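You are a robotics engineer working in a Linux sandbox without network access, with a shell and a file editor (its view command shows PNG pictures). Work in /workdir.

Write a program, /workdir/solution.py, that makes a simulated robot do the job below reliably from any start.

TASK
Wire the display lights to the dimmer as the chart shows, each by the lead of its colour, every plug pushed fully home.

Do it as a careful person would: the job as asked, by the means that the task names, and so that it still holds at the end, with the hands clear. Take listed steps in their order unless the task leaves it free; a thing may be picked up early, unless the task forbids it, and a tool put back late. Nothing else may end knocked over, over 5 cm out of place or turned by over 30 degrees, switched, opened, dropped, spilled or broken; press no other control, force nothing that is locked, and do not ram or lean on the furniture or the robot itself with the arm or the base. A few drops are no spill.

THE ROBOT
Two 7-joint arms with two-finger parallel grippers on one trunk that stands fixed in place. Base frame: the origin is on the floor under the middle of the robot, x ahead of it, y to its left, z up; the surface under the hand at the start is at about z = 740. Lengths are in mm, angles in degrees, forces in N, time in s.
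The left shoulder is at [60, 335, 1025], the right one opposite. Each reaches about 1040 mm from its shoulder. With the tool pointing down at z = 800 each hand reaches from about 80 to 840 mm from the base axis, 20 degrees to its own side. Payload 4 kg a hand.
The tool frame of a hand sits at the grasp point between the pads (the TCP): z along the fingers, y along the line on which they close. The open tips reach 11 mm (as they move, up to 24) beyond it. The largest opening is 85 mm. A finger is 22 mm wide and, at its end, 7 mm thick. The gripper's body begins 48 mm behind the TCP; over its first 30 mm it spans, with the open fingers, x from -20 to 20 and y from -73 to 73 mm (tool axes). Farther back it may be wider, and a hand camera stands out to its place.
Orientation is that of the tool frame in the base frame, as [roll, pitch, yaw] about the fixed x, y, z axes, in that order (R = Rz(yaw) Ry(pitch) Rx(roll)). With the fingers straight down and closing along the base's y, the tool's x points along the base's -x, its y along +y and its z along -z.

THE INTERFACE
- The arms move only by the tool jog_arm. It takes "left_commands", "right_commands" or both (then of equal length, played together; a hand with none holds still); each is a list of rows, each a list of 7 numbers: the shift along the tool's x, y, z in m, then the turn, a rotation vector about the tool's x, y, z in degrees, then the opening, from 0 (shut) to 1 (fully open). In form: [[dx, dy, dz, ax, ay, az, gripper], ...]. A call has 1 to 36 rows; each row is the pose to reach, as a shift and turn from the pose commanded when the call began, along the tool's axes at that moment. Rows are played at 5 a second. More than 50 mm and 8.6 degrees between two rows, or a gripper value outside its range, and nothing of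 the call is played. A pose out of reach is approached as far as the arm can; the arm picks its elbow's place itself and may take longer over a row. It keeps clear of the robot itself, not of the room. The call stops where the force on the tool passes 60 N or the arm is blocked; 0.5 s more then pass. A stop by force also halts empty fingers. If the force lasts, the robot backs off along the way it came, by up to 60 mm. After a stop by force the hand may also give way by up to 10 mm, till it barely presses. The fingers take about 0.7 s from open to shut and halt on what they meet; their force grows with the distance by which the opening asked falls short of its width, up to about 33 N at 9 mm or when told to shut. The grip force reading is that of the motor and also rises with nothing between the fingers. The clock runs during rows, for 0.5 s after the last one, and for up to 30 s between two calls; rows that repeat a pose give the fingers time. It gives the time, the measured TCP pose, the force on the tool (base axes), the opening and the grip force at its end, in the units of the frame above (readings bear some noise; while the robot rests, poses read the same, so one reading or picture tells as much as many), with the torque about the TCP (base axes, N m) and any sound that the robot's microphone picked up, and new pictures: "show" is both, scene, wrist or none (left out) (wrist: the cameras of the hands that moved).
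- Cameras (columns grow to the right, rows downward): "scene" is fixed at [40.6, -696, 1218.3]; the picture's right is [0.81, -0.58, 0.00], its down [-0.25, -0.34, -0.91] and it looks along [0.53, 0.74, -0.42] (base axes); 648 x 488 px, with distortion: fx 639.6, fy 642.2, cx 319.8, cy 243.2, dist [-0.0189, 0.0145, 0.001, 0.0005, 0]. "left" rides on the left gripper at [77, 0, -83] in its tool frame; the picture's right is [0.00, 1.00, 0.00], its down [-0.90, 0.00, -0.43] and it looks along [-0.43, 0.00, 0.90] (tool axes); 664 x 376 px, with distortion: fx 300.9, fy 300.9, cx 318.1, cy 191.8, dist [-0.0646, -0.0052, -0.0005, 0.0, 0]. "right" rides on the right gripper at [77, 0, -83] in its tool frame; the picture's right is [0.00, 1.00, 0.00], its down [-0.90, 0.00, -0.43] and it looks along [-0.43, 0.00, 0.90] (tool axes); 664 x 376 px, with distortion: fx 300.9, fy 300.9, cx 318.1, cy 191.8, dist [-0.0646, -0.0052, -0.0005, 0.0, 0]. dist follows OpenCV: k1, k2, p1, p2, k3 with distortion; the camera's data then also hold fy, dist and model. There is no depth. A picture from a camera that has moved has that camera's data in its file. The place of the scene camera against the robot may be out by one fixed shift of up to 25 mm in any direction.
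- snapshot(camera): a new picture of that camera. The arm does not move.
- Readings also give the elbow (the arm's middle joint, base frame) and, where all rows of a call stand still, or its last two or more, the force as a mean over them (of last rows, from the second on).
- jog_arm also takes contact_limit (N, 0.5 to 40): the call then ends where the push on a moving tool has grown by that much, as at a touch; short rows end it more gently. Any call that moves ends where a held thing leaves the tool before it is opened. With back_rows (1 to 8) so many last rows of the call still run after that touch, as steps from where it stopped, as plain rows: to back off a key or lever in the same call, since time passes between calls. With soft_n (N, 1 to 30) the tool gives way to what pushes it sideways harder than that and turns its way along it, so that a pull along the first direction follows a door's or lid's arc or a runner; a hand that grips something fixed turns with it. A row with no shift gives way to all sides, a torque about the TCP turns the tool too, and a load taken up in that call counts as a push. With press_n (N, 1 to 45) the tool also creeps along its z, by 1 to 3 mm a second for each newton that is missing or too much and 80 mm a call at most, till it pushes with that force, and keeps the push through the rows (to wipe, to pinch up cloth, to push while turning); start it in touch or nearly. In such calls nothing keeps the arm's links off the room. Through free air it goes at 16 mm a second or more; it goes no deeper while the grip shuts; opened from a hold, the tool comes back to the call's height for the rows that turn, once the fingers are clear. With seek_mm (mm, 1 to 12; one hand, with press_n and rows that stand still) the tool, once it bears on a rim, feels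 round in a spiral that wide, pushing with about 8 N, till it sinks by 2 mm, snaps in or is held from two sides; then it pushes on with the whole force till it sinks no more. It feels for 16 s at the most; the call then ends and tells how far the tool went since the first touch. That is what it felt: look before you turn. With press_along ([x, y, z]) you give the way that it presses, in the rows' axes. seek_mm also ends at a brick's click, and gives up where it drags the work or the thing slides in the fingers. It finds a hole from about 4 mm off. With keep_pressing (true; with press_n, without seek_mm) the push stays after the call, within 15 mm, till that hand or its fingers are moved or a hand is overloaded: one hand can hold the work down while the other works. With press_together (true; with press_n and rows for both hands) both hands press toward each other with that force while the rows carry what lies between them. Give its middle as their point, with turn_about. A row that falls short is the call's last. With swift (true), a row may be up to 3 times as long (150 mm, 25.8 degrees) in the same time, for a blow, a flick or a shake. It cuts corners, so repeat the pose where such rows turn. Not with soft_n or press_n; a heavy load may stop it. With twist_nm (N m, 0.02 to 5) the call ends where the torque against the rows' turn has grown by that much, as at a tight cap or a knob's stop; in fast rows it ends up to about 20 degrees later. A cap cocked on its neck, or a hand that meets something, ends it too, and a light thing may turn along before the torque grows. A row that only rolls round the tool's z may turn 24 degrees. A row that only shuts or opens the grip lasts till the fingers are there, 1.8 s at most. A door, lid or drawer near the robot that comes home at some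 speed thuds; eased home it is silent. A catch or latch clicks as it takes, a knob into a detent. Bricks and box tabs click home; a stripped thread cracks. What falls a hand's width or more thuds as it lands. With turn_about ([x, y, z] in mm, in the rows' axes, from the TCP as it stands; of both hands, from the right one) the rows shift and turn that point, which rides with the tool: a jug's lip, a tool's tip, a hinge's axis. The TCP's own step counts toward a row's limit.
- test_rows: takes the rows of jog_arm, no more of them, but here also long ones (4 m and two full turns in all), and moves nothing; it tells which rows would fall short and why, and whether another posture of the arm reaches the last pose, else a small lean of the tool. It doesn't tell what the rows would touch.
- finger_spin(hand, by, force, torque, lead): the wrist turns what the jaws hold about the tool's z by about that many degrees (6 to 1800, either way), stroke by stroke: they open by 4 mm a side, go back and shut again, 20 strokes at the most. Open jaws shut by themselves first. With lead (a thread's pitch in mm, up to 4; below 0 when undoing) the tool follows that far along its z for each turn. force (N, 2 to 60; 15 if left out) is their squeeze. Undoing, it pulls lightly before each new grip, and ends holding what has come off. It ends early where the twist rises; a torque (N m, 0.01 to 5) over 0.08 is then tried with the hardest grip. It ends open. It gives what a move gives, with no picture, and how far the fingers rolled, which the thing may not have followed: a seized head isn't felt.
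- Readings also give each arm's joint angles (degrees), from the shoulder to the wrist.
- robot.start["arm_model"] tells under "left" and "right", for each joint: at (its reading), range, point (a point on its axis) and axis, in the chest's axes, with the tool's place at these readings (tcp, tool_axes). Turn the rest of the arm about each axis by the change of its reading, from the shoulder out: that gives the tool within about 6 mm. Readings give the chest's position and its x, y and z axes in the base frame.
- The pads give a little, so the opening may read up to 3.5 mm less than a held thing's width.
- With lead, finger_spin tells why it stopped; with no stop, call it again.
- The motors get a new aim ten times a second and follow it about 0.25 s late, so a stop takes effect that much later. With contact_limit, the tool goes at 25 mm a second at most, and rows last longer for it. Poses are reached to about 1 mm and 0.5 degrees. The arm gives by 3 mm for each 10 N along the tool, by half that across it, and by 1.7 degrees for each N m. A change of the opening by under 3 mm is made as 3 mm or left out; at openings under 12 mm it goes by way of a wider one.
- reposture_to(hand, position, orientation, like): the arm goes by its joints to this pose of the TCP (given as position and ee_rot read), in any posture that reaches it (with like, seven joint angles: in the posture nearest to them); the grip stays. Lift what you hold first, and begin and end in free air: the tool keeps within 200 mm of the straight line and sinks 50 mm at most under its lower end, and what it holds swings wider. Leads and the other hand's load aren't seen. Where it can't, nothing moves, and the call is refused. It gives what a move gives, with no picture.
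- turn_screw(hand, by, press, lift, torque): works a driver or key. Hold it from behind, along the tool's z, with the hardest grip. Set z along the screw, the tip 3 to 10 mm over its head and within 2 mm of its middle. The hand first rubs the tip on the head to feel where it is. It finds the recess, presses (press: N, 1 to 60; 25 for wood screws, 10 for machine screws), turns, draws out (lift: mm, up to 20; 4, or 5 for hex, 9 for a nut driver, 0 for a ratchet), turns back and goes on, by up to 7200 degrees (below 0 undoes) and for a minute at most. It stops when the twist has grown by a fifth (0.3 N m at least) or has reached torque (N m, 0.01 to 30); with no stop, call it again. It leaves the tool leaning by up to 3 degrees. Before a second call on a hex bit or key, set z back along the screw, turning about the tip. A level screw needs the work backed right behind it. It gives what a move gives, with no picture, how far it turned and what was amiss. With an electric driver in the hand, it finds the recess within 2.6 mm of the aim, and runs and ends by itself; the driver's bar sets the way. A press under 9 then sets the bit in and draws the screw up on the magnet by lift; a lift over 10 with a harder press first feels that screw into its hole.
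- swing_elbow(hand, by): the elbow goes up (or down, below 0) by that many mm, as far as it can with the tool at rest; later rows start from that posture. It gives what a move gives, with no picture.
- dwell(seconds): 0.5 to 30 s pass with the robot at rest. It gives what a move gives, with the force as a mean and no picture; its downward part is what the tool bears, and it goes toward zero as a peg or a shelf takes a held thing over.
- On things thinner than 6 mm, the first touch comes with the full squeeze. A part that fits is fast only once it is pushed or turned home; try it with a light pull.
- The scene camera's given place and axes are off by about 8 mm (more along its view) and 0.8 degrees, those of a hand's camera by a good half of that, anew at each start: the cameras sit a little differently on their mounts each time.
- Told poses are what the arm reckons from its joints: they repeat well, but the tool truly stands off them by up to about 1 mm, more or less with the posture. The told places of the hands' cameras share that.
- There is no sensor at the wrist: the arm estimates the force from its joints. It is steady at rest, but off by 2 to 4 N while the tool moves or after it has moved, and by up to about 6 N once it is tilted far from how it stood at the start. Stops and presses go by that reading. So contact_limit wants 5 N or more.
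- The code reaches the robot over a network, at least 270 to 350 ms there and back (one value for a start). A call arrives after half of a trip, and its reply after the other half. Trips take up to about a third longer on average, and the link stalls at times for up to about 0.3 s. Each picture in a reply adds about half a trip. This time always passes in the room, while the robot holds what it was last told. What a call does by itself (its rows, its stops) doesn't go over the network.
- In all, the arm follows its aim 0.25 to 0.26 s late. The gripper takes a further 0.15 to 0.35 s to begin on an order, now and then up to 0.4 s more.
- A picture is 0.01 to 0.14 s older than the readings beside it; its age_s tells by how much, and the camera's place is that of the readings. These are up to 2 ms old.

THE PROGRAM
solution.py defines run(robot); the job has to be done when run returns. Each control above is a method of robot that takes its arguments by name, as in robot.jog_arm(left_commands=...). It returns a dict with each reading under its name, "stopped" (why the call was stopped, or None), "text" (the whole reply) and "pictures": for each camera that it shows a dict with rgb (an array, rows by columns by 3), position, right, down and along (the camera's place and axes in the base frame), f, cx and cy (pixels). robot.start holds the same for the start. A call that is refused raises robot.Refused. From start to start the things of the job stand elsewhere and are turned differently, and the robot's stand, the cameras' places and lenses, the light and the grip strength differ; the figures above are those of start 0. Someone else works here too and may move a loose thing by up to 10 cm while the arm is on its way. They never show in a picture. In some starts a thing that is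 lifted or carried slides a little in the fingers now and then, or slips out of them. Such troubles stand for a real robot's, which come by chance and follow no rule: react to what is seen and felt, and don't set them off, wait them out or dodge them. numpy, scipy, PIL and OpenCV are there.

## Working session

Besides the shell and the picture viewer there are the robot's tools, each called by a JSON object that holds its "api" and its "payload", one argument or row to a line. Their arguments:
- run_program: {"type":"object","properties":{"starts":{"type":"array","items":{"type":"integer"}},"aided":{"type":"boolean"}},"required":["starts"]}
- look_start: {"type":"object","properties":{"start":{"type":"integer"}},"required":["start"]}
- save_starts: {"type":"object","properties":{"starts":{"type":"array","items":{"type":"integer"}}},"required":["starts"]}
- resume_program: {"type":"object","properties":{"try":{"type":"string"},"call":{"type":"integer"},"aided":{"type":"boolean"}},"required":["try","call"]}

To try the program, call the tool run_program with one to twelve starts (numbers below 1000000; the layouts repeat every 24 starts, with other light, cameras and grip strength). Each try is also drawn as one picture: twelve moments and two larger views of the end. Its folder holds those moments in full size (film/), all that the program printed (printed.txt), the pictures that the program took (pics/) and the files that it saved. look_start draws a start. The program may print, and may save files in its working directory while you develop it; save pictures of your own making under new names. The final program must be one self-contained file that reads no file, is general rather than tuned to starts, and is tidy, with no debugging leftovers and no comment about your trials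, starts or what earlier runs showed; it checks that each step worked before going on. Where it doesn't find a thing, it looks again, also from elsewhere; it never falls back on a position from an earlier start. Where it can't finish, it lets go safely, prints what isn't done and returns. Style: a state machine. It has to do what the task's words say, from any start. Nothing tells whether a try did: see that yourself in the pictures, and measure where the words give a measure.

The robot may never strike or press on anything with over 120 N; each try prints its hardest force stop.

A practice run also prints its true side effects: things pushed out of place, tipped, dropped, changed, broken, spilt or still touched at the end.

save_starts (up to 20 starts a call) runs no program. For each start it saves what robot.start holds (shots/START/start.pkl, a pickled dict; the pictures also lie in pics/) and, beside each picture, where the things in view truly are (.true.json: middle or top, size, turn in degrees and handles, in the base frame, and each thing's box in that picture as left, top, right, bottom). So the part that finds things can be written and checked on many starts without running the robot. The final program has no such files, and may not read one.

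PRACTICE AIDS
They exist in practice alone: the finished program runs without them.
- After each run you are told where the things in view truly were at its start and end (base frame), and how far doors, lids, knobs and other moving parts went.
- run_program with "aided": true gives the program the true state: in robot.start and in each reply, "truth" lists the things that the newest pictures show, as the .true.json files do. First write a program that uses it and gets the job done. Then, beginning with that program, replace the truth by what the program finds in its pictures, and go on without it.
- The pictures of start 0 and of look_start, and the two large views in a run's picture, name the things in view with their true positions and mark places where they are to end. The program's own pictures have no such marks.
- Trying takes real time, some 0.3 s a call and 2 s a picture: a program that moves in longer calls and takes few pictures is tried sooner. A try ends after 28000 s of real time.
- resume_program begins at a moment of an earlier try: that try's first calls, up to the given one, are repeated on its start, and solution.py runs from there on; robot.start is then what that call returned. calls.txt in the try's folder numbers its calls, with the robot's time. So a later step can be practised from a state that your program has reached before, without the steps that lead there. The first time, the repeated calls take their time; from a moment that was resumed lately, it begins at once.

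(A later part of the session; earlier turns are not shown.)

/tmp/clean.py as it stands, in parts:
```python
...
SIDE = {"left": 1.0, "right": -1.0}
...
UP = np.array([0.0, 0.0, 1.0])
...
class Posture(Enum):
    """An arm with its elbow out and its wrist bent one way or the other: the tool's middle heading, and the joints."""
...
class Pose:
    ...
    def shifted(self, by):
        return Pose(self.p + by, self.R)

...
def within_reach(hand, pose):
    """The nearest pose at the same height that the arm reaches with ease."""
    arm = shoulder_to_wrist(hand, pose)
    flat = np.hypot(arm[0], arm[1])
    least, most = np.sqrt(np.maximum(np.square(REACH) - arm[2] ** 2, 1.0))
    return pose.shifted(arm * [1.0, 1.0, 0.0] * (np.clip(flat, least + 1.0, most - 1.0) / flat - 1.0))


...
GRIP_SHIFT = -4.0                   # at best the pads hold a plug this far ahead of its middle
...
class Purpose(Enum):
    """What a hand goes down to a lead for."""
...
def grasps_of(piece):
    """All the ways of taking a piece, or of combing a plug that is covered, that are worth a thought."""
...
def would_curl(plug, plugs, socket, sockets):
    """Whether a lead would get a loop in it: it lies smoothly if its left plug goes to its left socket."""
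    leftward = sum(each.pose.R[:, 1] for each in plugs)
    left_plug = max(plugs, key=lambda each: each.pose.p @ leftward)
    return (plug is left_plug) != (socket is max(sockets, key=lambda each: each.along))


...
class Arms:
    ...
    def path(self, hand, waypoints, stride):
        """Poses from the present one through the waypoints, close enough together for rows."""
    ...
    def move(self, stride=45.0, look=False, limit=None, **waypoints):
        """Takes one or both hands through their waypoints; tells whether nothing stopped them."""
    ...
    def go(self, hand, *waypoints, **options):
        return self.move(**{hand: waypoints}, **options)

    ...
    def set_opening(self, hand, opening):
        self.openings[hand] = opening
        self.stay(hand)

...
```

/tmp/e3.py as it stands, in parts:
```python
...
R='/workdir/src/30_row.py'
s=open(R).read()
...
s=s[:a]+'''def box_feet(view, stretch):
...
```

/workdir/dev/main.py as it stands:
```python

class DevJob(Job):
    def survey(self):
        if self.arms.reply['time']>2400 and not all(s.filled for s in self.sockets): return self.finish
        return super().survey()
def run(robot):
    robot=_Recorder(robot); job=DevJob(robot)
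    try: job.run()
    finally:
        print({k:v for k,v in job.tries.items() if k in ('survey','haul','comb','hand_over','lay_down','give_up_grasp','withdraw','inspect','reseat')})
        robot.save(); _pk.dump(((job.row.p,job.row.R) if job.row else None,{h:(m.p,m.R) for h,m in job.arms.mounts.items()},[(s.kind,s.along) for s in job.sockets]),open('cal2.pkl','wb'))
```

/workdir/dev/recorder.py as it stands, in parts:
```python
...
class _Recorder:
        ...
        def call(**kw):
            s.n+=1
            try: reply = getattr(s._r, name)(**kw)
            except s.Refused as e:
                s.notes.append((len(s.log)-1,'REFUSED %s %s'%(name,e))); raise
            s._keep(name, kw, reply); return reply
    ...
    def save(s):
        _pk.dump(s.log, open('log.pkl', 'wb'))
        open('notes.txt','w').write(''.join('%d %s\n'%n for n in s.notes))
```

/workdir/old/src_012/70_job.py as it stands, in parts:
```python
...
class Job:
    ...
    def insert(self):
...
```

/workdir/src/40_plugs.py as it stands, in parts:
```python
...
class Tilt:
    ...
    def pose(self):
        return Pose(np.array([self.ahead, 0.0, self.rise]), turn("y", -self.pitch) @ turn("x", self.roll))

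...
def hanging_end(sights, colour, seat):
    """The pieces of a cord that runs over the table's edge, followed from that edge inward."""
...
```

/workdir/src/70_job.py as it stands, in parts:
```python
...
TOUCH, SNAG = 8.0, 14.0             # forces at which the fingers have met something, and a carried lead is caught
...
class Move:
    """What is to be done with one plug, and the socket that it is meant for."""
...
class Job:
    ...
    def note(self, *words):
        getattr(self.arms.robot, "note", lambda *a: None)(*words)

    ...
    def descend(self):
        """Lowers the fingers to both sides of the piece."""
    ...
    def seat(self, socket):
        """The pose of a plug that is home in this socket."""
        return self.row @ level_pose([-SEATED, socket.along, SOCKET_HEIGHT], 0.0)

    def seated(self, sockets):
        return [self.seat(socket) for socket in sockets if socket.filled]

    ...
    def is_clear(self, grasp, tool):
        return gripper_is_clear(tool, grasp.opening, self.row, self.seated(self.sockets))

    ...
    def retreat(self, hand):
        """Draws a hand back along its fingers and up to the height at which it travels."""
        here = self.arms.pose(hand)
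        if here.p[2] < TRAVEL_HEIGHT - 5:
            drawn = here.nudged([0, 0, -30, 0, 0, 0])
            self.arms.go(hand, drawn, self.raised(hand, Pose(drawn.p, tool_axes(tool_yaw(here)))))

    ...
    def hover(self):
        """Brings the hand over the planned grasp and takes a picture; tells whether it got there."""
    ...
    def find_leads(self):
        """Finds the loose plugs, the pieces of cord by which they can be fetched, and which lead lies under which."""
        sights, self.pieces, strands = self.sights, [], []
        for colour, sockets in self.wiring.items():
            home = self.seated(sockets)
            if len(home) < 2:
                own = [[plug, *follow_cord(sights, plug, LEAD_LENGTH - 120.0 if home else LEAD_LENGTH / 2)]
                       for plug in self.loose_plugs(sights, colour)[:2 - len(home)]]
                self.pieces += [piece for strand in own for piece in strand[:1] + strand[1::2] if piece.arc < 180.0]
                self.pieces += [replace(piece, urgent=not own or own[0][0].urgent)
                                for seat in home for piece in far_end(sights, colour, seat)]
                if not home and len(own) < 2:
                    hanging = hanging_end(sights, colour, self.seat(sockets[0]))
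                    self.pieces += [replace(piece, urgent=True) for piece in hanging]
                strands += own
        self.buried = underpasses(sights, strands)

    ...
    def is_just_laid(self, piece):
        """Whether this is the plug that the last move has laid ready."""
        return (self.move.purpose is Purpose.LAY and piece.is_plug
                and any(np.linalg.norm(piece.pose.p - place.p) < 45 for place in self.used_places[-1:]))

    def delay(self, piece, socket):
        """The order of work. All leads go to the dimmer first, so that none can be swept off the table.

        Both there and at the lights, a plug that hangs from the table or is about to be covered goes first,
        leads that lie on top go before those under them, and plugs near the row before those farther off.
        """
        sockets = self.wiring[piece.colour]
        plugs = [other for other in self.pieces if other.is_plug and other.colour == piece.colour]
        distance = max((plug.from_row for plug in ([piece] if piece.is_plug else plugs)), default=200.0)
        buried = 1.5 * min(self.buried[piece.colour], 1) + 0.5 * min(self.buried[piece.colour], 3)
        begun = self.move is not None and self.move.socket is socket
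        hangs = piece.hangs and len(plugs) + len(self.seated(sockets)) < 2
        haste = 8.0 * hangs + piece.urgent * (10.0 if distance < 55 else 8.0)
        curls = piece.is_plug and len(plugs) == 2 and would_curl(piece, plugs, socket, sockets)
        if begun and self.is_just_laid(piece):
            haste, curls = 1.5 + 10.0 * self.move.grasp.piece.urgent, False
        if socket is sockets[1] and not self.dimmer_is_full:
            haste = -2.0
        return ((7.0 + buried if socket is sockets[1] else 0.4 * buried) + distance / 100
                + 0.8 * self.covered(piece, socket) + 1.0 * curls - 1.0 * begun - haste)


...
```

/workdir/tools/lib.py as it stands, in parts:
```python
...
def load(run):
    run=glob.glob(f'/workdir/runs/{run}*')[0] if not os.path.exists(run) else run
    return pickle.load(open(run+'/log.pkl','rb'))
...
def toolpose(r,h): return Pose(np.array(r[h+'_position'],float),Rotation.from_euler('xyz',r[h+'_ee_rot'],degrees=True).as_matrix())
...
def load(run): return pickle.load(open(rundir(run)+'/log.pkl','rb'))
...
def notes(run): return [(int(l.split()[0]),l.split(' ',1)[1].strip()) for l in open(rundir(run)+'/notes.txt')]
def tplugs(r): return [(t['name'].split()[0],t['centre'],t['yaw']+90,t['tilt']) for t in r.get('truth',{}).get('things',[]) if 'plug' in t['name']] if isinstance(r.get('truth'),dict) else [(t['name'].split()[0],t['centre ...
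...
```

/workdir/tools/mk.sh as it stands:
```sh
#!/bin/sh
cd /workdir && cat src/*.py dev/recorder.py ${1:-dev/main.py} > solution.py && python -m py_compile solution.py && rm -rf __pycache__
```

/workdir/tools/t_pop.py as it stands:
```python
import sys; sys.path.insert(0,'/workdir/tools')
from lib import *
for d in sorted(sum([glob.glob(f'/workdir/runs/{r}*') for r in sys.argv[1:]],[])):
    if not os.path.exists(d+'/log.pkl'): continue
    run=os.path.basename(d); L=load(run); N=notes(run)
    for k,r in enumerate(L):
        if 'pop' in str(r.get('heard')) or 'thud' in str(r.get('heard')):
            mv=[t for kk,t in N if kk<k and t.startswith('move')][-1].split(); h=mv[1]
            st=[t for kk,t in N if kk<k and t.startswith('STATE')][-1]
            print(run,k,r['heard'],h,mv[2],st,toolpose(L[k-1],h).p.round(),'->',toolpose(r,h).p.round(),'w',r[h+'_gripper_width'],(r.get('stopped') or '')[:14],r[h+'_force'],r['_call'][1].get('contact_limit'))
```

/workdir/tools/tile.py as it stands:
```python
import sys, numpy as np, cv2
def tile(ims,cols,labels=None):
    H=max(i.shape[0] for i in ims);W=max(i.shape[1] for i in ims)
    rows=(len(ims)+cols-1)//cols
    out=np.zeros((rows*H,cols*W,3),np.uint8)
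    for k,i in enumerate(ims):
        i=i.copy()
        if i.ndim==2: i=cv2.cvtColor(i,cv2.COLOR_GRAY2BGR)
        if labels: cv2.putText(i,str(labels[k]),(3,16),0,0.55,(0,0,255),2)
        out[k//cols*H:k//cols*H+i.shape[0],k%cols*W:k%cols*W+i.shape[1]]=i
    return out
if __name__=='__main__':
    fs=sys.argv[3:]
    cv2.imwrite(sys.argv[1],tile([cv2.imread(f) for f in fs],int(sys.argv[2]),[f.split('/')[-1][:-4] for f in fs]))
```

```bash
cd /workdir && python tools/t_pop.py 035_ | cut -c1-200; cat > tools/t_hang2.py <<'E'
# true plugs of one colour, call by call, with the hand's place
import sys; sys.path.insert(0,'/workdir/tools')
from lib import *
for spec in sys.argv[1:]:
    run,col,hand,a,b=spec.split(':'); L=load(run); N=notes(run); print('==',run)
    for k in range(int(a),int(b)+1):
        r=L[k]; s=' '.join(t[6:] for kk,t in N if kk==k-1 and t.startswith('STATE'))
        print(k,'%-8s'%s[:8],toolpose(r,hand).p.round(),'w',r[hand+'_gripper_width'],[np.round(p[1]).astype(int).tolist() for p in tplugs(r) if p[0]==col],r.get('heard') or '',(r.get('stopped') or '')[:12])
E
python tools/t_hang2.py 035_start223:black:right:33:52 035_start226:blue:right:33:66
```

```text
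== 035_start223
33          [ 264. -173.  972.] w 60.1 [[399, -125, 371], [565, -88, 748]]  
34 survey   [ 578. -215. 1015.] w 85.3 [[401, -126, 371], [565, -88, 748]]  
35          [ 626. -122. 1016.] w 85.3 [[401, -126, 371], [565, -88, 748]]  
36 choose a [ 626. -122. 1016.] w 85.3 [[401, -126, 371], [565, -88, 748]]  
37          [ 479. -130.  973.] w 16.1 [[401, -126, 371], [565, -88, 748]]  
38          [ 451. -132.  836.] w 16.1 [[401, -126, 371], [565, -88, 748]]  
39 descend  [ 453. -111.  788.] w 16.1 [[401, -126, 371], [565, -88, 748]]  
40          [ 452. -112.  766.] w 16.1 [[401, -126, 371], [565, -88, 748]]  
41 grip     [ 452. -112.  766.] w 2.3 [[401, -126, 371], [565, -89, 748]]  
42 haul     [ 544. -345.  850.] w 2.3 [[430, -313, 489], [606, -317, 760]]  
43          [ 545. -345.  850.] w 2.3 [[431, -321, 489], [606, -317, 760]]  
44          [ 544. -344.  772.] w 2.3 [[422, -338, 456], [646, -299, 746]]  
45 release  [ 544. -344.  772.] w 70.5 [[419, -341, 443], [639, -300, 746]]  
46          [ 545. -345.  796.] w 70.5 [[419, -341, 443], [639, -300, 746]]  
47          [ 545. -345.  841.] w 70.5 [[419, -341, 443], [639, -300, 746]]  
48          [ 545. -345.  897.] w 70.5 [[419, -341, 443], [639, -300, 746]]  
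49          [ 545. -345.  964.] w 70.5 [[419, -341, 443], [639, -300, 746]]  
50 survey   [ 572. -239. 1006.] w 85.3 [[419, -341, 443], [639, -300, 746]]  
51          [ 577. -216. 1017.] w 85.3 [[419, -341, 443], [639, -300, 746]]  
52          [ 625. -122. 1015.] w 85.3 [[419, -341, 443], [639, -300, 746]]  
== 035_start226
33          [ 265. -496.  971.] w 60.8 [[289, -410, 431], [494, -309, 748]]  
34 survey   [ 478. -315. 1016.] w 85.2 [[326, -427, 431], [494, -309, 748]]  
35          [ 534. -220. 1017.] w 85.2 [[340, -439, 434], [494, -309, 748]]  
36 choose a [ 534. -220. 1017.] w 85.2 [[315, -407, 431], [494, -309, 748]]  
37          [ 382. -378.  835.] w 16.8 [[296, -400, 432], [494, -309, 748]]  
38 descend  [ 382. -378.  787.] w 16.8 [[313, -422, 431], [494, -309, 748]]  
39          [ 381. -376.  766.] w 16.8 [[313, -419, 431], [494, -309, 748]]  
40 grip     [ 382. -377.  766.] w 2.3 [[313, -417, 431], [494, -309, 748]]  
41 haul     [ 467. -313.  955.] w 2.3 [[308, -272, 605], [511, -286, 829]]  
42          [ 445. -364.  850.] w 2.3 [[322, -342, 505], [500, -307, 763]]  
43          [ 445. -364.  771.] w 2.3 [[316, -350, 479], [530, -272, 750]]  
44 release  [ 445. -365.  771.] w 70.5 [[315, -356, 455], [515, -279, 747]]  
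45          [ 444. -365.  797.] w 70.5 [[315, -353, 455], [515, -279, 747]]  
46          [ 444. -364.  842.] w 70.5 [[315, -353, 455], [515, -279, 747]]  
47          [ 444. -364.  896.] w 70.5 [[315, -353, 455], [515, -279, 747]]  
48          [ 445. -365.  965.] w 70.5 [[315, -353, 455], [515, -279, 747]]  
49 survey   [ 478. -315. 1016.] w 85.2 [[315, -353, 455], [515, -279, 747]]  
50          [ 533. -220. 1016.] w 85.2 [[315, -353, 455], [515, -279, 747]]  
51 choose a [ 532. -219. 1016.] w 85.2 [[315, -353, 455], [515, -279, 747]]  
52          [ 395. -350.  971.] w 16.0 [[315, -353, 455], [515, -279, 747]]  
53          [ 374. -367.  836.] w 16.0 [[315, -353, 455], [515, -279, 747]]  
54 descend  [ 375. -366.  788.] w 16.0 [[315, -353, 455], [515, -279, 747]]  
55          [ 375. -366.  766.] w 16.0 [[315, -353, 455], [515, -279, 747]]  
56 grip     [ 375. -366.  766.] w 2.3 [[315, -353, 455], [515, -280, 747]]  
57 haul     [ 444. -364.  850.] w 2.0 [[303, -327, 569], [507, -332, 755]]  
58          [ 444. -364.  771.] w 2.3 [[301, -334, 528], [504, -325, 746]]  
59 release  [ 444. -364.  772.] w 69.9 [[308, -344, 500], [500, -326, 746]]  
60          [ 445. -364.  797.] w 69.9 [[309, -344, 451], [492, -365, 749]]  
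61          [ 445. -364.  842.] w 69.9 [[329, -368, 236], [316, -358, 755]]  
62          [ 444. -364.  896.] w 69.9 [[329, -351, 236], [317, -358, 755]]  
63          [ 444. -364.  965.] w 69.9 [[329, -351, 236], [317, -358, 755]]  
64 survey   [ 476. -319. 1012.] w 84.8 [[329, -351, 236], [317, -358, 755]]  
65          [ 478. -315. 1016.] w 84.8 [[329, -351, 236], [317, -358, 755]]  
66          [ 534. -219. 1016.] w 84.8 [[329, -351, 236], [317, -358, 755]]  Traceback (most recent call last):
  File "/workdir/tools/t_pop.py", line 8, in <module>
    mv=[t for kk,t in N if kk<k and t.startswith('move')][-1].split(); h=mv[1]
       ~~~~~~~~~~~~~~~~~~~~~~~~~~~~~~~~~~~~~~~~~~~~~~~~~~^^^^
IndexError: list index out of range
```

```bash
cd /workdir && python - <<'E'
import sys; sys.path.insert(0,'/workdir/tools')
from lib import *
for run,col in (('033_start189','blue'),('035_start213','black'),('035_start213','blue'),('035_start228','yellow'),('035_start229','blue')):
    L=load(run); N=notes(run); last=None; print('==',run,col); n=0
    for k,r in enumerate(L):
        P=[np.round(p[1]).astype(int).tolist() for p in tplugs(r) if p[0]==col]
        if last is None or len(P)!=len(last) or (P and np.abs(np.array(P)-np.array(last)).max()>25):
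            st=[t for kk,t in N if kk<k and t.startswith('STATE')][-1:]
            if n<14: print(k,st,P,r.get('heard') or '')
            last=P; n+=1
E
```

```text
== 033_start189 blue
0 [] [[564, -64, 746], [613, -79, 746]] 
102 ['STATE lift'] [[556, -114, 479], [614, -110, 748]] 
103 ['STATE lay_down'] [[450, -311, 461], [608, -112, 748]] 
104 ['STATE lay_down'] [[463, -169, 430], [607, -112, 748]] 
105 ['STATE release'] [[330, -142, 439], [608, -111, 748]] 
107 ['STATE release'] [[488, -216, 441], [608, -111, 748]] 
109 ['STATE release'] [[404, -190, 425], [608, -111, 748]] 
110 ['STATE survey'] [[374, -140, 430], [608, -111, 748]] 
111 ['STATE survey'] [[418, -215, 428], [608, -111, 748]] 
112 ['STATE approach'] [[408, -139, 429], [608, -111, 748]] 
115 ['STATE gauge'] [[410, -194, 426], [608, -111, 748]] 
116 ['STATE gauge'] [[414, -165, 426], [608, -111, 748]] 
117 ['STATE gauge'] [[411, -196, 427], [608, -111, 748]] 
118 ['STATE descend'] [[412, -164, 426], [608, -111, 748]] 
== 035_start213 black
0 [] [[499, -243, 746], [540, -274, 746]] 
29 ['STATE choose'] [[219, -251, 6], [259, -446, 6]] thud, thud
== 035_start213 blue
0 [] [[564, -64, 746], [613, -79, 746]] 
29 ['STATE choose'] [[290, -202, 772], [612, -78, 746]] thud, thud
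30 ['STATE choose'] [[387, -198, 270], [458, -151, 755]] 
31 ['STATE choose'] [[618, -186, 6], [357, -136, 6]] thud, thud
== 035_start228 yellow
0 [] [[537, 231, 746], [577, 198, 746]] 
30 ['STATE choose'] [[300, 429, 770], [576, 200, 746]] 
31 ['STATE choose'] [[414, 432, 462], [551, 246, 749]] 
32 ['STATE choose'] [[331, 390, 456], [551, 246, 749]] 
33 ['STATE choose'] [[418, 417, 462], [551, 246, 749]] 
34 ['STATE choose'] [[335, 379, 456], [551, 246, 749]] 
35 ['STATE survey'] [[373, 393, 455], [551, 246, 749]] 
58 ['STATE haul'] [[524, 97, 764], [555, 229, 776]] 
59 ['STATE haul'] [[525, 102, 758], [568, 154, 747]] 
75 ['STATE lift'] [[527, 98, 758], [549, 157, 825]] 
76 ['STATE carry'] [[560, 85, 748], [555, 30, 825]] 
77 ['STATE align'] [[575, 90, 746], [629, 30, 769]] 
== 035_start229 blue
0 [] [[574, -101, 746], [624, -89, 746]] 
29 ['STATE choose'] [[295, -219, 771], [622, -91, 746]] 
30 ['STATE choose'] [[381, -187, 448], [569, -127, 748]] 
31 ['STATE choose'] [[423, -248, 455], [569, -127, 748]] 
32 ['STATE choose'] [[329, -196, 446], [569, -127, 748]] 
33 ['STATE choose'] [[399, -226, 448], [569, -127, 748]] 
35 ['STATE survey'] [[367, -213, 445], [569, -127, 748]] 
42 ['STATE haul'] [[490, 143, 746], [562, 330, 801]] 
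43 ['STATE haul'] [[478, 143, 748], [611, 322, 751]] 
45 ['STATE release'] [[468, 150, 747], [637, 310, 749]] 
60 ['STATE carry'] [[468, 124, 746], [620, 295, 747]] 
90 ['STATE lift'] [[469, 123, 746], [555, 285, 825]] 
91 ['STATE carry'] [[510, 38, 746], [558, 70, 825]] 
92 ['STATE align'] [[523, 18, 746], [628, 69, 770]] 
```

```bash
cd /workdir && python - <<'E'
p='src/70_job.py'; s=open(p).read()
old='''                if not home and len(own) < 2:
                    hanging = hanging_end(sights, colour, self.seat(sockets[0]))
                    self.pieces += [replace(piece, urgent=True) for piece in hanging]
'''
new='''                if not home and len(own) < 2:
                    self.pieces += hanging_end(sights, colour, self.seat(sockets[0]))
'''
assert old in s; s=s.replace(old,new)
old='''        plugs = [other for other in self.pieces if other.is_plug and other.colour == piece.colour]
        distance'''
new='''        lead = [other for other in self.pieces if other.colour == piece.colour]
        plugs = [other for other in lead if other.is_plug]
        distance'''
assert old in s; s=s.replace(old,new)
old='''        hangs = piece.hangs and len(plugs) + len(self.seated(sockets)) < 2
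        haste = 8.0 * hangs + piece.urgent * (10.0 if distance < 55 else 8.0)
        curls = piece.is_plug and len(plugs) == 2 and would_curl(piece, plugs, socket, sockets)
        if begun and self.is_just_laid(piece):
            haste, curls = 1.5 + 10.0 * self.move.grasp.piece.urgent, False
'''
new='''        haste = piece.urgent * (10.0 if distance < 55 else 8.0)
        curls = piece.is_plug and len(plugs) == 2 and would_curl(piece, plugs, socket, sockets)
        if begun and self.is_just_laid(piece):
            haste, curls = 1.5 + 10.0 * self.move.grasp.piece.urgent, False
        if any(other.hangs for other in lead) and len(plugs) + len(self.seated(sockets)) < 2:
            haste = 16.0
'''
assert old in s; s=s.replace(old,new)
old='''a plug that hangs from the table or is about to be covered goes first,
        leads that lie on top go before those under them, and plugs near the row before those farther off.'''
new='''a lead that hangs from the table or a plug about to be covered goes first,
        leads that lie on top go before those under them, and plugs near the row before those farther off.'''
assert old in s; s=s.replace(old,new)
open(p,'w').write(s)
E
grep -n "def far_end" -A 22 src/40_plugs.py
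cat > dev/t_hang.py <<'E'

class DevJob(Job):
    hung=False
    def choose(self):
        if self.hung: return super().choose()
        self.hung=True; arms=self.arms
        plugs=[p for p in self.pieces if p.is_plug]
        def fitness(c):
            own=[p for p in plugs if p.colour==c]
            return abs(min(p.from_row for p in own)-75)+200*self.buried[c]+500*(len(own)<2)
        colour=min(self.wiring,key=fitness); near,far=sorted([p for p in plugs if p.colour==colour],key=lambda p:p.from_row)
        gs=[g for g in grasps_of(far) if g.is_in_reach and g.posture is Posture.INWARD and not(g.stroke or g.about or g.lean or g.roll) and g.shift==GRIP_SHIFT and self.is_clear(g,g.tool)]
        if not gs: return super().choose()
        g=max(gs,key=lambda g:-SIDE[g.hand]*far.pose.R[1,0])
        self.move=Move(g,self.wiring[colour][0],Purpose.LAY); h=g.hand; self.note('move',h,colour,far.pose.p[:2].round(),0,'arc 0 shift 0 lean 0 roll 0 I about 0 pin 0 trod 0 for LAY 0')
        self.hover(); self.descend(); arms.set_opening(h,0.0)
        up=arms.pose(h).shifted(UP*25); x=self.row.p[0]-287-75; dy=np.sqrt(max(390**2-(near.pose.p[0]-x)**2,0))
        out=Pose(np.array([x,near.pose.p[1]+SIDE[h]*min(dy,220),up.p[2]]),up.R)
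        arms.go(h,up,within_reach(h,out),within_reach(h,out.shifted(-UP*70)),limit=SNAG); self.note('HUNG',colour,arms.pose(h).p.round(),near.pose.p.round())
        arms.set_opening(h,60.0); arms.go(h,within_reach(h,arms.pose(h).shifted(UP*220))); self.retreat(h); arms.call('dwell',seconds=6)
        self.colour=colour; self.move=None
        if 'thud' in str(arms.reply.get('heard')): return None
        return self.survey
    def finish(self):
        return None
    def survey(self):
        if self.arms.reply['time']>1100 or self.hung and all(s.filled for s in self.wiring[self.colour]): return self.finish
        if any('thud' in str(r.get('heard')) for r in self.arms.robot.log): return self.finish
        return super().survey()
def run(robot):
    robot=_Recorder(robot); job=DevJob(robot)
    try: job.run()
    finally:
        print({k:v for k,v in job.tries.items() if k in ('survey','haul','comb','hand_over','lay_down','give_up_grasp','withdraw','inspect','reseat')})
        robot.save(); _pk.dump(((job.row.p,job.row.R) if job.row else None,{h:(m.p,m.R) for h,m in job.arms.mounts.items()},[(s.kind,s.along) for s in job.sockets]),open('cal2.pkl','wb'))
E
cat dev/recorder.py
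```

```text
284:def far_end(sights, colour, seat):
285-    """The pieces of cord by which the other end of a lead that is home at one end can be fetched."""
286-    pieces = follow_cord(sights, Piece(colour, CORD_WIDTH, seat, 0.5, sights[0]), LEAD_LENGTH - CORD_START)
287-    hangs = any(piece.from_row > piece.sight.depth - 50 for piece in pieces[-1:])
288-    outward = [replace(piece, pose=piece.pose.nudged([0, 0, 0, 0, 0, 180]), arc=LEAD_LENGTH - piece.arc, hangs=hangs)
289-               for piece in pieces[::-2] if piece.arc > 200]
290-    lost = not outward or not hangs and outward[0].arc > 180
291-    return outward + (hanging_end(sights, colour, seat) if lost else [])
292-
293-
294-def hanging_end(sights, colour, seat):
295-    """The pieces of a cord that runs over the table's edge, followed from that edge inward."""
296-    steps = lattice((30.0 - sights[0].depth,), np.arange(-380.0, 380.0), (0,), np.arange(-64.0, 65.0, 8.0))
297-    places = places_around(seat.at_height(TABLE + CORD_WIDTH / 2), steps)
298-    scores = np.max([rate(sight.view, sight.shares[colour], cord_probes(-8, 14), places) for sight in sights], 0)
299-    if scores.max() < 0.6:
300-        return []
301-    beyond = pose_at(places[np.argmax(scores)]).nudged([-24, 0, 0, 0, 0, 180])
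302-    pieces = follow_cord(sights, Piece(colour, CORD_WIDTH, beyond, 0.5, sights[0], hangs=True), 130.0)
303-    return [replace(piece, arc=piece.arc + 100.0) for piece in pieces[::2]]
304-
305-
306-def course(pieces):


# ---- development only: records every call and reply ----
import pickle as _pk, time as _tm
class _Recorder:
    def __init__(s, robot):
        s._r = robot; s.Refused = robot.Refused; s.log = []; s.notes=[]; s.n=0
        s.start = robot.start; s._keep('start', {}, robot.start)
    def _keep(s, name, kw, reply):
        r = dict(reply); pics = {}
        for c, p in (r.get('pictures') or {}).items():
            p = dict(p); p['png'] = cv2.imencode('.png', np.asarray(p.pop('rgb')), [cv2.IMWRITE_PNG_COMPRESSION,1])[1]; pics[c] = p
        r['pictures'] = pics; r['_call'] = (name, kw); r['_n']=s.n; s.log.append(r)
    def __getattr__(s, name):
        def call(**kw):
            s.n+=1
            try: reply = getattr(s._r, name)(**kw)
            except s.Refused as e:
                s.notes.append((len(s.log)-1,'REFUSED %s %s'%(name,e))); raise
            s._keep(name, kw, reply); return reply
        return call
    def note(s,*a): s.notes.append((len(s.log)-1,' '.join(str(v) for v in a)))
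    def save(s):
        _pk.dump(s.log, open('log.pkl', 'wb'))
        open('notes.txt','w').write(''.join('%d %s\n'%n for n in s.notes))
```

```bash
cd /workdir && tools/mk.sh dev/t_hang.py
```

```text
(no output)
```

{"api": "run_program", "payload": {
  "starts": [247,250,252,253,241,246,237,249,251,243],
  "aided": true
}}

```text
start 247: the program ran to its end; ended at 775 s after 229 calls; force stops 0; side effects: none; picture: runs/036_start247/film.png
truly, at the start (base frame, mm): red lead middle [434.0, 156.0, 740.0]; red plug middle [497.0, 25.0, 746.0], turned -144.0 degrees; red plug middle [539.0, 56.0, 746.0], turned -144.0 degrees; blue lead middle [554.0, -249.0, 743.0]; blue plug middle [598.0, -112.0, 746.0], turned -28.0 degrees; blue plug middle [644.0, -136.0, 746.0], turned -28.0 degrees; yellow lead middle [628.0, 265.0, 743.0]; yellow plug middle [598.0, 124.0, 746.0], turned 178.0 degrees; yellow plug middle [649.0, 122.0, 746.0], turned 178.0 degrees; black lead middle [629.0, -171.0, 744.0]; black plug middle [570.0, -43.0, 746.0], turned 15.0 degrees; black plug middle [620.0, -29.0, 746.0], turned 15.0 degrees
truly, at the end (base frame, mm): red lead middle [567.0, -62.0, 759.0]; red plug middle [696.0, -180.0, 770.0], turned -90.0 degrees; red plug middle [696.0, 59.0, 770.0], turned -89.0 degrees; blue lead middle [560.0, 1.0, 762.0]; blue plug middle [589.0, -158.0, 748.0], turned 176.0 degrees; blue plug middle [696.0, 20.0, 770.0], turned -90.0 degrees; yellow lead middle [586.0, 75.0, 746.0]; yellow plug middle [630.0, -17.0, 746.0], turned -120.0 degrees; yellow plug middle [696.0, -20.0, 770.0], turned -91.0 degrees; black lead middle [580.0, 54.0, 755.0]; black plug middle [696.0, 180.0, 770.0], turned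 -90.0 degrees; black plug middle [696.0, -60.0, 770.0], turned -91.0 degrees; wiring chart middle [963.0, 22.0, 873.0], turned -86.0 degrees
{'survey': 13, 'comb': 1, 'lay_down': 4, 'haul': 1}

start 250: the program ran to its end; ended at 783 s after 213 calls; force stops 0; side effects: none; picture: runs/036_start250/film.png
truly, at the start (base frame, mm): red lead middle [501.0, 102.0, 743.0]; red plug middle [415.0, -14.0, 746.0], turned 156.0 degrees; red plug middle [462.0, -37.0, 746.0], turned 154.0 degrees; blue lead middle [501.0, -395.0, 743.0]; blue plug middle [485.0, -251.0, 746.0], turned -4.0 degrees; blue plug middle [537.0, -255.0, 746.0], turned -4.0 degrees; yellow lead middle [465.0, 150.0, 744.0]; yellow plug middle [524.0, 17.0, 746.0], turned -148.0 degrees; yellow plug middle [565.0, 47.0, 746.0], turned -143.0 degrees; black lead middle [383.0, -334.0, 743.0]; black plug middle [351.0, -193.0, 746.0], turned 3.0 degrees; black plug middle [403.0, -191.0, 746.0], turned 3.0 degrees
truly, at the end (base frame, mm): red lead middle [470.0, -168.0, 755.0]; red plug middle [596.0, -280.0, 770.0], turned -90.0 degrees; red plug middle [596.0, -40.0, 770.0], turned -89.0 degrees; blue lead middle [491.0, 41.0, 752.0]; blue plug middle [596.0, 220.0, 770.0], turned -90.0 degrees; blue plug middle [596.0, -80.0, 770.0], turned -90.0 degrees; yellow lead middle [498.0, -236.0, 755.0]; yellow plug middle [595.0, -119.0, 770.0], turned -93.0 degrees; yellow plug middle [596.0, -420.0, 770.0], turned -91.0 degrees; black lead middle [455.0, -276.0, 746.0]; black plug middle [349.0, -191.0, 746.0], turned -5.0 degrees; black plug middle [596.0, -160.0, 770.0], turned -90.0 degrees; wiring chart middle [869.0, -104.0, 873.0], turned -93.0 degrees
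{'survey': 11, 'hand_over': 1, 'haul': 1, 'give_up_grasp': 1}

start 252: the program ran to its end; ended at 526 s after 149 calls; force stops 0; side effects: none; picture: runs/036_start252/film.png
truly, at the start (base frame, mm): red lead middle [508.0, 245.0, 743.0]; red plug middle [477.0, 131.0, 746.0], turned 141.0 degrees; red plug middle [518.0, 99.0, 746.0], turned 141.0 degrees; blue lead middle [483.0, -206.0, 744.0]; blue plug middle [537.0, -76.0, 746.0], turned -35.0 degrees; blue plug middle [585.0, -99.0, 746.0], turned -32.0 degrees; yellow lead middle [612.0, 343.0, 743.0]; yellow plug middle [537.0, 231.0, 746.0], turned 140.0 degrees; yellow plug middle [577.0, 198.0, 746.0], turned 140.0 degrees; black lead middle [406.0, -199.0, 743.0]; black plug middle [421.0, -55.0, 746.0], turned -14.0 degrees; black plug middle [470.0, -70.0, 746.0], turned -22.0 degrees
truly, at the end (base frame, mm): red lead middle [490.0, 161.0, 747.0]; red plug middle [504.0, 51.0, 746.0], turned 164.0 degrees; red plug middle [646.0, 110.0, 770.0], turned -91.0 degrees; blue lead middle [547.0, 221.0, 765.0]; blue plug middle [646.0, 370.0, 770.0], turned 90.0 degrees; blue plug middle [646.0, 70.0, 769.0], turned 90.0 degrees; yellow lead middle [591.0, 159.0, 752.0]; yellow plug middle [478.0, 190.0, 750.0], turned 119.0 degrees; yellow plug middle [646.0, 30.0, 770.0], turned -90.0 degrees; black lead middle [487.0, -99.0, 747.0]; black plug middle [412.0, 22.0, 746.0], turned -11.0 degrees; black plug middle [646.0, -10.0, 770.0], turned -90.0 degrees
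{'survey': 8, 'hand_over': 1, 'haul': 1}

start 253: the program ran to its end; ended at 695 s after 193 calls; force stops 0; side effects: none; picture: runs/036_start253/film.png
truly, at the start (base frame, mm): red lead middle [496.0, 321.0, 743.0]; red plug middle [404.0, 199.0, 746.0], turned 153.0 degrees; red plug middle [458.0, 190.0, 746.0], turned 153.0 degrees; blue lead middle [608.0, -236.0, 743.0]; blue plug middle [574.0, -101.0, 746.0], turned 13.0 degrees; blue plug middle [624.0, -89.0, 746.0], turned 13.0 degrees; yellow lead middle [490.0, 248.0, 744.0]; yellow plug middle [533.0, 110.0, 746.0], turned -152.0 degrees; yellow plug middle [579.0, 134.0, 746.0], turned -153.0 degrees; black lead middle [425.0, -203.0, 743.0]; black plug middle [430.0, -59.0, 746.0], turned -12.0 degrees; black plug middle [480.0, -70.0, 746.0], turned -12.0 degrees
truly, at the end (base frame, mm): red lead middle [539.0, 231.0, 747.0]; red plug middle [462.0, 136.0, 746.0], turned 178.0 degrees; red plug middle [646.0, 110.0, 770.0], turned -91.0 degrees; blue lead middle [545.0, 220.0, 760.0]; blue plug middle [646.0, 370.0, 770.0], turned 90.0 degrees; blue plug middle [646.0, 70.0, 769.0], turned 90.0 degrees; yellow lead middle [532.0, 156.0, 752.0]; yellow plug middle [532.0, 77.0, 746.0], turned -135.0 degrees; yellow plug middle [646.0, 30.0, 770.0], turned -91.0 degrees; black lead middle [518.0, 107.0, 753.0]; black plug middle [646.0, 230.0, 770.0], turned -90.0 degrees; black plug middle [646.0, -10.0, 770.0], turned -90.0 degrees
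{'survey': 11, 'hand_over': 1, 'haul': 2, 'give_up_grasp': 1}

start 241: the program ran to its end; ended at 826 s after 241 calls; force stops 0; side effects: none; picture: runs/036_start241/film.png
truly, at the start (base frame, mm): red lead middle [438.0, 207.0, 743.0]; red plug middle [456.0, 63.0, 746.0], turned -163.0 degrees; red plug middle [506.0, 79.0, 746.0], turned -163.0 degrees; blue lead middle [546.0, -288.0, 743.0]; blue plug middle [549.0, -142.0, 746.0], turned -14.0 degrees; blue plug middle [599.0, -155.0, 746.0], turned -14.0 degrees; yellow lead middle [528.0, 190.0, 743.0]; yellow plug middle [572.0, 52.0, 746.0], turned -152.0 degrees; yellow plug middle [618.0, 76.0, 746.0], turned -152.0 degrees; black lead middle [458.0, -371.0, 743.0]; black plug middle [455.0, -224.0, 746.0], turned -8.0 degrees; black plug middle [504.0, -237.0, 746.0], turned -17.0 degrees
truly, at the end (base frame, mm): red lead middle [497.0, 133.0, 747.0]; red plug middle [427.0, -7.0, 746.0], turned 177.0 degrees; red plug middle [646.0, 60.0, 770.0], turned -90.0 degrees; blue lead middle [541.0, 142.0, 769.0]; blue plug middle [646.0, 320.0, 769.0], turned -90.0 degrees; blue plug middle [646.0, 19.0, 770.0], turned -88.0 degrees; yellow lead middle [541.0, -22.0, 758.0]; yellow plug middle [476.0, 100.0, 746.0], turned 41.0 degrees; yellow plug middle [646.0, -20.0, 771.0], turned -90.0 degrees; black lead middle [589.0, -221.0, 746.0]; black plug middle [468.0, -235.0, 746.0], turned 36.0 degrees; black plug middle [646.0, -61.0, 770.0], turned -89.0 degrees; wiring chart middle [882.0, 67.0, 873.0], turned -93.0 degrees
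{'survey': 14, 'lay_down': 3, 'hand_over': 1, 'haul': 3, 'give_up_grasp': 1, 'comb': 1}

start 246: the program ran to its end; ended at 981 s after 281 calls; force stops 0; side effects: none; picture: runs/036_start246/film.png
truly, at the start (base frame, mm): red lead middle [601.0, 351.0, 743.0]; red plug middle [604.0, 206.0, 746.0], turned -168.0 degrees; red plug middle [655.0, 216.0, 746.0], turned -168.0 degrees; blue lead middle [658.0, -236.0, 743.0]; blue plug middle [595.0, -111.0, 746.0], turned 20.0 degrees; blue plug middle [643.0, -88.0, 746.0], turned 15.0 degrees; yellow lead middle [661.0, 235.0, 743.0]; yellow plug middle [614.0, 102.0, 746.0], turned 166.0 degrees; yellow plug middle [664.0, 90.0, 746.0], turned 166.0 degrees; black lead middle [590.0, -275.0, 743.0]; black plug middle [497.0, -163.0, 746.0], turned 31.0 degrees; black plug middle [543.0, -138.0, 746.0], turned 29.0 degrees
truly, at the end (base frame, mm): red lead middle [590.0, -6.0, 752.0]; red plug middle [696.0, 109.0, 770.0], turned -89.0 degrees; red plug middle [696.0, -130.0, 770.0], turned -91.0 degrees; blue lead middle [591.0, 206.0, 768.0]; blue plug middle [696.0, 370.0, 770.0], turned 90.0 degrees; blue plug middle [695.0, 68.0, 769.0], turned -86.0 degrees; yellow lead middle [526.0, 53.0, 751.0]; yellow plug middle [696.0, 30.0, 770.0], turned -91.0 degrees; yellow plug middle [532.0, 196.0, 747.0], turned -39.0 degrees; black lead middle [570.0, 89.0, 763.0]; black plug middle [696.0, 229.0, 770.0], turned -89.0 degrees; black plug middle [696.0, -10.0, 770.0], turned -90.0 degrees; wiring chart middle [930.0, 108.0, 873.0], turned -92.0 degrees
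{'survey': 15, 'lay_down': 5, 'hand_over': 1, 'haul': 1, 'comb': 2}

start 237: the program ran to its end; ended at 579 s after 159 calls; force stops 0; side effects: none; picture: runs/036_start237/film.png
truly, at the start (base frame, mm): red lead middle [563.0, 134.0, 743.0]; red plug middle [465.0, 28.0, 746.0], turned 148.0 degrees; red plug middle [509.0, 0.0, 746.0], turned 148.0 degrees; blue lead middle [579.0, -211.0, 743.0]; blue plug middle [564.0, -64.0, 746.0], turned -17.0 degrees; blue plug middle [613.0, -79.0, 746.0], turned -17.0 degrees; yellow lead middle [723.0, 96.0, 779.0]; yellow plug middle [632.0, 13.0, 746.0], turned 147.0 degrees; yellow plug middle [676.0, -15.0, 746.0], turned 147.0 degrees; black lead middle [433.0, -371.0, 740.0]; black plug middle [499.0, -242.0, 746.0], turned -37.0 degrees; black plug middle [540.0, -274.0, 746.0], turned -37.0 degrees
truly, at the end (base frame, mm): red lead middle [588.0, 87.0, 746.0]; red plug middle [462.0, 26.0, 746.0], turned 163.0 degrees; red plug middle [696.0, -40.0, 770.0], turned -90.0 degrees; blue lead middle [582.0, 57.0, 761.0]; blue plug middle [696.0, 220.0, 770.0], turned -90.0 degrees; blue plug middle [696.0, -79.0, 770.0], turned -91.0 degrees; yellow lead middle [574.0, -43.0, 757.0]; yellow plug middle [631.0, 67.0, 750.0], turned -33.0 degrees; yellow plug middle [696.0, -120.0, 770.0], turned -90.0 degrees; black lead middle [538.0, -243.0, 747.0]; black plug middle [496.0, -120.0, 746.0], turned -27.0 degrees; black plug middle [696.0, -160.0, 770.0], turned -90.0 degrees
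{'survey': 10, 'give_up_grasp': 1, 'lay_down': 1, 'haul': 1}

start 249: the program ran to its end; ended at 971 s after 259 calls; force stops 0; side effects: none; picture: runs/036_start249/film.png
truly, at the start (base frame, mm): red lead middle [440.0, 154.0, 742.0]; red plug middle [479.0, 15.0, 746.0], turned -154.0 degrees; red plug middle [526.0, 38.0, 746.0], turned -154.0 degrees; blue lead middle [649.0, -160.0, 743.0]; blue plug middle [573.0, -43.0, 746.0], turned 32.0 degrees; blue plug middle [617.0, -16.0, 746.0], turned 32.0 degrees; yellow lead middle [606.0, 245.0, 743.0]; yellow plug middle [565.0, 106.0, 746.0], turned 174.0 degrees; yellow plug middle [616.0, 100.0, 746.0], turned 174.0 degrees; black lead middle [519.0, -211.0, 743.0]; black plug middle [458.0, -80.0, 746.0], turned 15.0 degrees; black plug middle [508.0, -66.0, 746.0], turned 15.0 degrees
truly, at the end (base frame, mm): red lead middle [608.0, -89.0, 762.0]; red plug middle [696.0, 9.0, 770.0], turned -89.0 degrees; red plug middle [696.0, -230.0, 770.0], turned -92.0 degrees; blue lead middle [616.0, 68.0, 760.0]; blue plug middle [696.0, 269.0, 770.0], turned 90.0 degrees; blue plug middle [695.0, -31.0, 770.0], turned 94.0 degrees; yellow lead middle [608.0, -168.0, 757.0]; yellow plug middle [696.0, -370.0, 770.0], turned -92.0 degrees; yellow plug middle [696.0, -70.0, 770.0], turned -91.0 degrees; black lead middle [545.0, -212.0, 747.0]; black plug middle [425.0, -108.0, 746.0], turned 11.0 degrees; black plug middle [696.0, -110.0, 770.0], turned -89.0 degrees
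{'survey': 14, 'comb': 2, 'hand_over': 1, 'haul': 3, 'give_up_grasp': 1, 'lay_down': 1}

start 251: the program ran to its end; ended at 1012 s after 316 calls; force stops 0; side effects: none; picture: runs/036_start251/film.png
truly, at the start (base frame, mm): red lead middle [463.0, 202.0, 743.0]; red plug middle [482.0, 59.0, 746.0], turned -162.0 degrees; red plug middle [532.0, 75.0, 746.0], turned -162.0 degrees; blue lead middle [509.0, -162.0, 743.0]; blue plug middle [511.0, -18.0, 746.0], turned -17.0 degrees; blue plug middle [562.0, -29.0, 746.0], turned -15.0 degrees; yellow lead middle [612.0, 173.0, 743.0]; yellow plug middle [582.0, 31.0, 746.0], turned 179.0 degrees; yellow plug middle [634.0, 30.0, 746.0], turned 179.0 degrees; black lead middle [398.0, -259.0, 742.0]; black plug middle [447.0, -119.0, 746.0], turned -30.0 degrees; black plug middle [518.0, -173.0, 747.0], turned -47.0 degrees; wiring chart middle [904.0, -80.0, 873.0], turned -86.0 degrees
truly, at the end (base frame, mm): red lead middle [489.0, 135.0, 747.0]; red plug middle [481.0, 17.0, 746.0], turned -138.0 degrees; red plug middle [646.0, 60.0, 770.0], turned -90.0 degrees; blue lead middle [537.0, -98.0, 750.0]; blue plug middle [507.0, 2.0, 746.0], turned -31.0 degrees; blue plug middle [645.0, 19.0, 770.0], turned -88.0 degrees; yellow lead middle [535.0, -167.0, 753.0]; yellow plug middle [646.0, -320.0, 770.0], turned -90.0 degrees; yellow plug middle [646.0, -21.0, 770.0], turned -88.0 degrees; black lead middle [532.0, -183.0, 748.0]; black plug middle [431.0, -93.0, 746.0], turned 5.0 degrees; black plug middle [646.0, -60.0, 770.0], turned -90.0 degrees; wiring chart middle [904.0, -80.0, 873.0], turned -86.0 degrees
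{'survey': 14, 'lay_down': 3, 'hand_over': 2, 'withdraw': 1, 'inspect': 1, 'give_up_grasp': 1, 'comb': 1, 'haul': 3}

start 243: the program ran to its end; ended at 133 s after 34 calls; force stops 0; side effects: dl red lead a on the floor; dl red lead b on the floor; picture: runs/036_start243/film.png
truly, at the start (base frame, mm): red lead middle [608.0, 409.0, 743.0]; red plug middle [552.0, 275.0, 746.0], turned 167.0 degrees; red plug middle [603.0, 264.0, 746.0], turned 167.0 degrees; blue lead middle [641.0, -24.0, 743.0]; blue plug middle [560.0, 89.0, 746.0], turned 34.0 degrees; blue plug middle [603.0, 119.0, 746.0], turned 34.0 degrees; yellow lead middle [663.0, 322.0, 743.0]; yellow plug middle [614.0, 187.0, 746.0], turned 169.0 degrees; yellow plug middle [665.0, 177.0, 746.0], turned 169.0 degrees; black lead middle [423.0, -77.0, 738.0]; black plug middle [490.0, 51.0, 746.0], turned -38.0 degrees; black plug middle [531.0, 19.0, 746.0], turned -38.0 degrees
truly, at the end (base frame, mm): red lead middle [467.0, 292.0, 4.0]; red plug middle [333.0, 289.0, 6.0], turned -116.0 degrees; red plug middle [325.0, 310.0, 6.0], turned -73.0 degrees; blue lead middle [641.0, -24.0, 743.0]; blue plug middle [560.0, 89.0, 746.0], turned 34.0 degrees; blue plug middle [603.0, 119.0, 746.0], turned 34.0 degrees; yellow lead middle [663.0, 322.0, 743.0]; yellow plug middle [614.0, 187.0, 746.0], turned 169.0 degrees; yellow plug middle [665.0, 177.0, 746.0], turned 169.0 degrees; black lead middle [423.0, -77.0, 738.0]; black plug middle [490.0, 51.0, 746.0], turned -38.0 degrees; black plug middle [531.0, 19.0, 746.0], turned -38.0 degrees
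{'survey': 2}
```

```bash
cd /workdir; python tools/t_pop.py 036_ | cut -c1-170; python tools/brief.py 036_start241 036_start249 036_start251 036_start253 036_start250 | grep -E "==|HAUL|GIVEUP" | cut -c1-200
```

```text
036_start243 33 thud, thud left red STATE choose [348. 484. 942.] -> [348. 484. 972.] w 59.5  [0.0, 1.0, -2.6] None
== 036_start241
132 l blu 383,13,-174 arc276 L320 >arc276 p0 t0 L h-0.2 w3.2 HAUL 225
162 r blu 378,-93,162 arc228 L320 >arc228 p0 t0 L h5.0 GIVEUP
174 r bla 385,-155,138 arc42 L180 >arc42 p0 t0 L h0.2 w5.6 HAUL 235
189 r blu 391,-118,144 arc234 L320 | r blu 395,-95,-180 arc224 L320 >arc234 p0 t0 L h0.4 w2.3 HAUL 233
== 036_start249
127 r blu 491,-32,174 arc336 L320 >arc346 p0 t1 L h-0.3 w2.4 HAUL 166
144 r blu 428,-31,168 arc270 L320 | r blu 450,-22,-176 arc290 L320 >arc290 p4 t7 L h0.1 w2.8 HAUL 209
161 r blu 462,-141,168 arc148 L320 >arc138 p0 t0 L h-0.0 w2.0 HAUL 221
215 l bla 432,-108,89 s-4 I180 UNSEEN GIVEUP
== 036_start251
156 l blu 563,-30,72 s-23 C20 | l blu 560,-32,75 s-4 I20 >s-4 p0 t9 I h5.2 GIVEUP
230 r yel 375,-16,180 arc270 L-320 >arc280 p0 t0 L h0.2 w2.4 HAUL 222
248 r yel 398,-34,148 arc136 L-320 | r yel 401,-11,172 arc126 L-320 >arc136 p0 t0 L h0.5 w2.0 HAUL 203
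265 r yel 403,-66,-168 arc288 L-320 | l yel 383,-67,-152 arc268 L-320 >arc258 p0 t0 L h0.1 w2.7 HAUL 235
== 036_start253
116 l blu 376,26,-150 arc264 L320 >arc264 p0 t0 L h-0.4 w2.9 HAUL 233
134 l blu 400,80,-158 arc136 L320 UNSEEN GIVEUP
144 l blu 433,89,-142 arc172 L320 | l blu 439,65,-118 arc162 L320 >arc142 p0 t0 L h2.1 w3.1 HAUL 185
== 036_start250
125 r blu 327,-56,156 arc270 L320 >arc270 p0 t0 L h1.0 w2.7 HAUL 228
140 l blu 368,-62,102 s-4 I320 >s-4 p0 t9 I h6.9 GIVEUP
```

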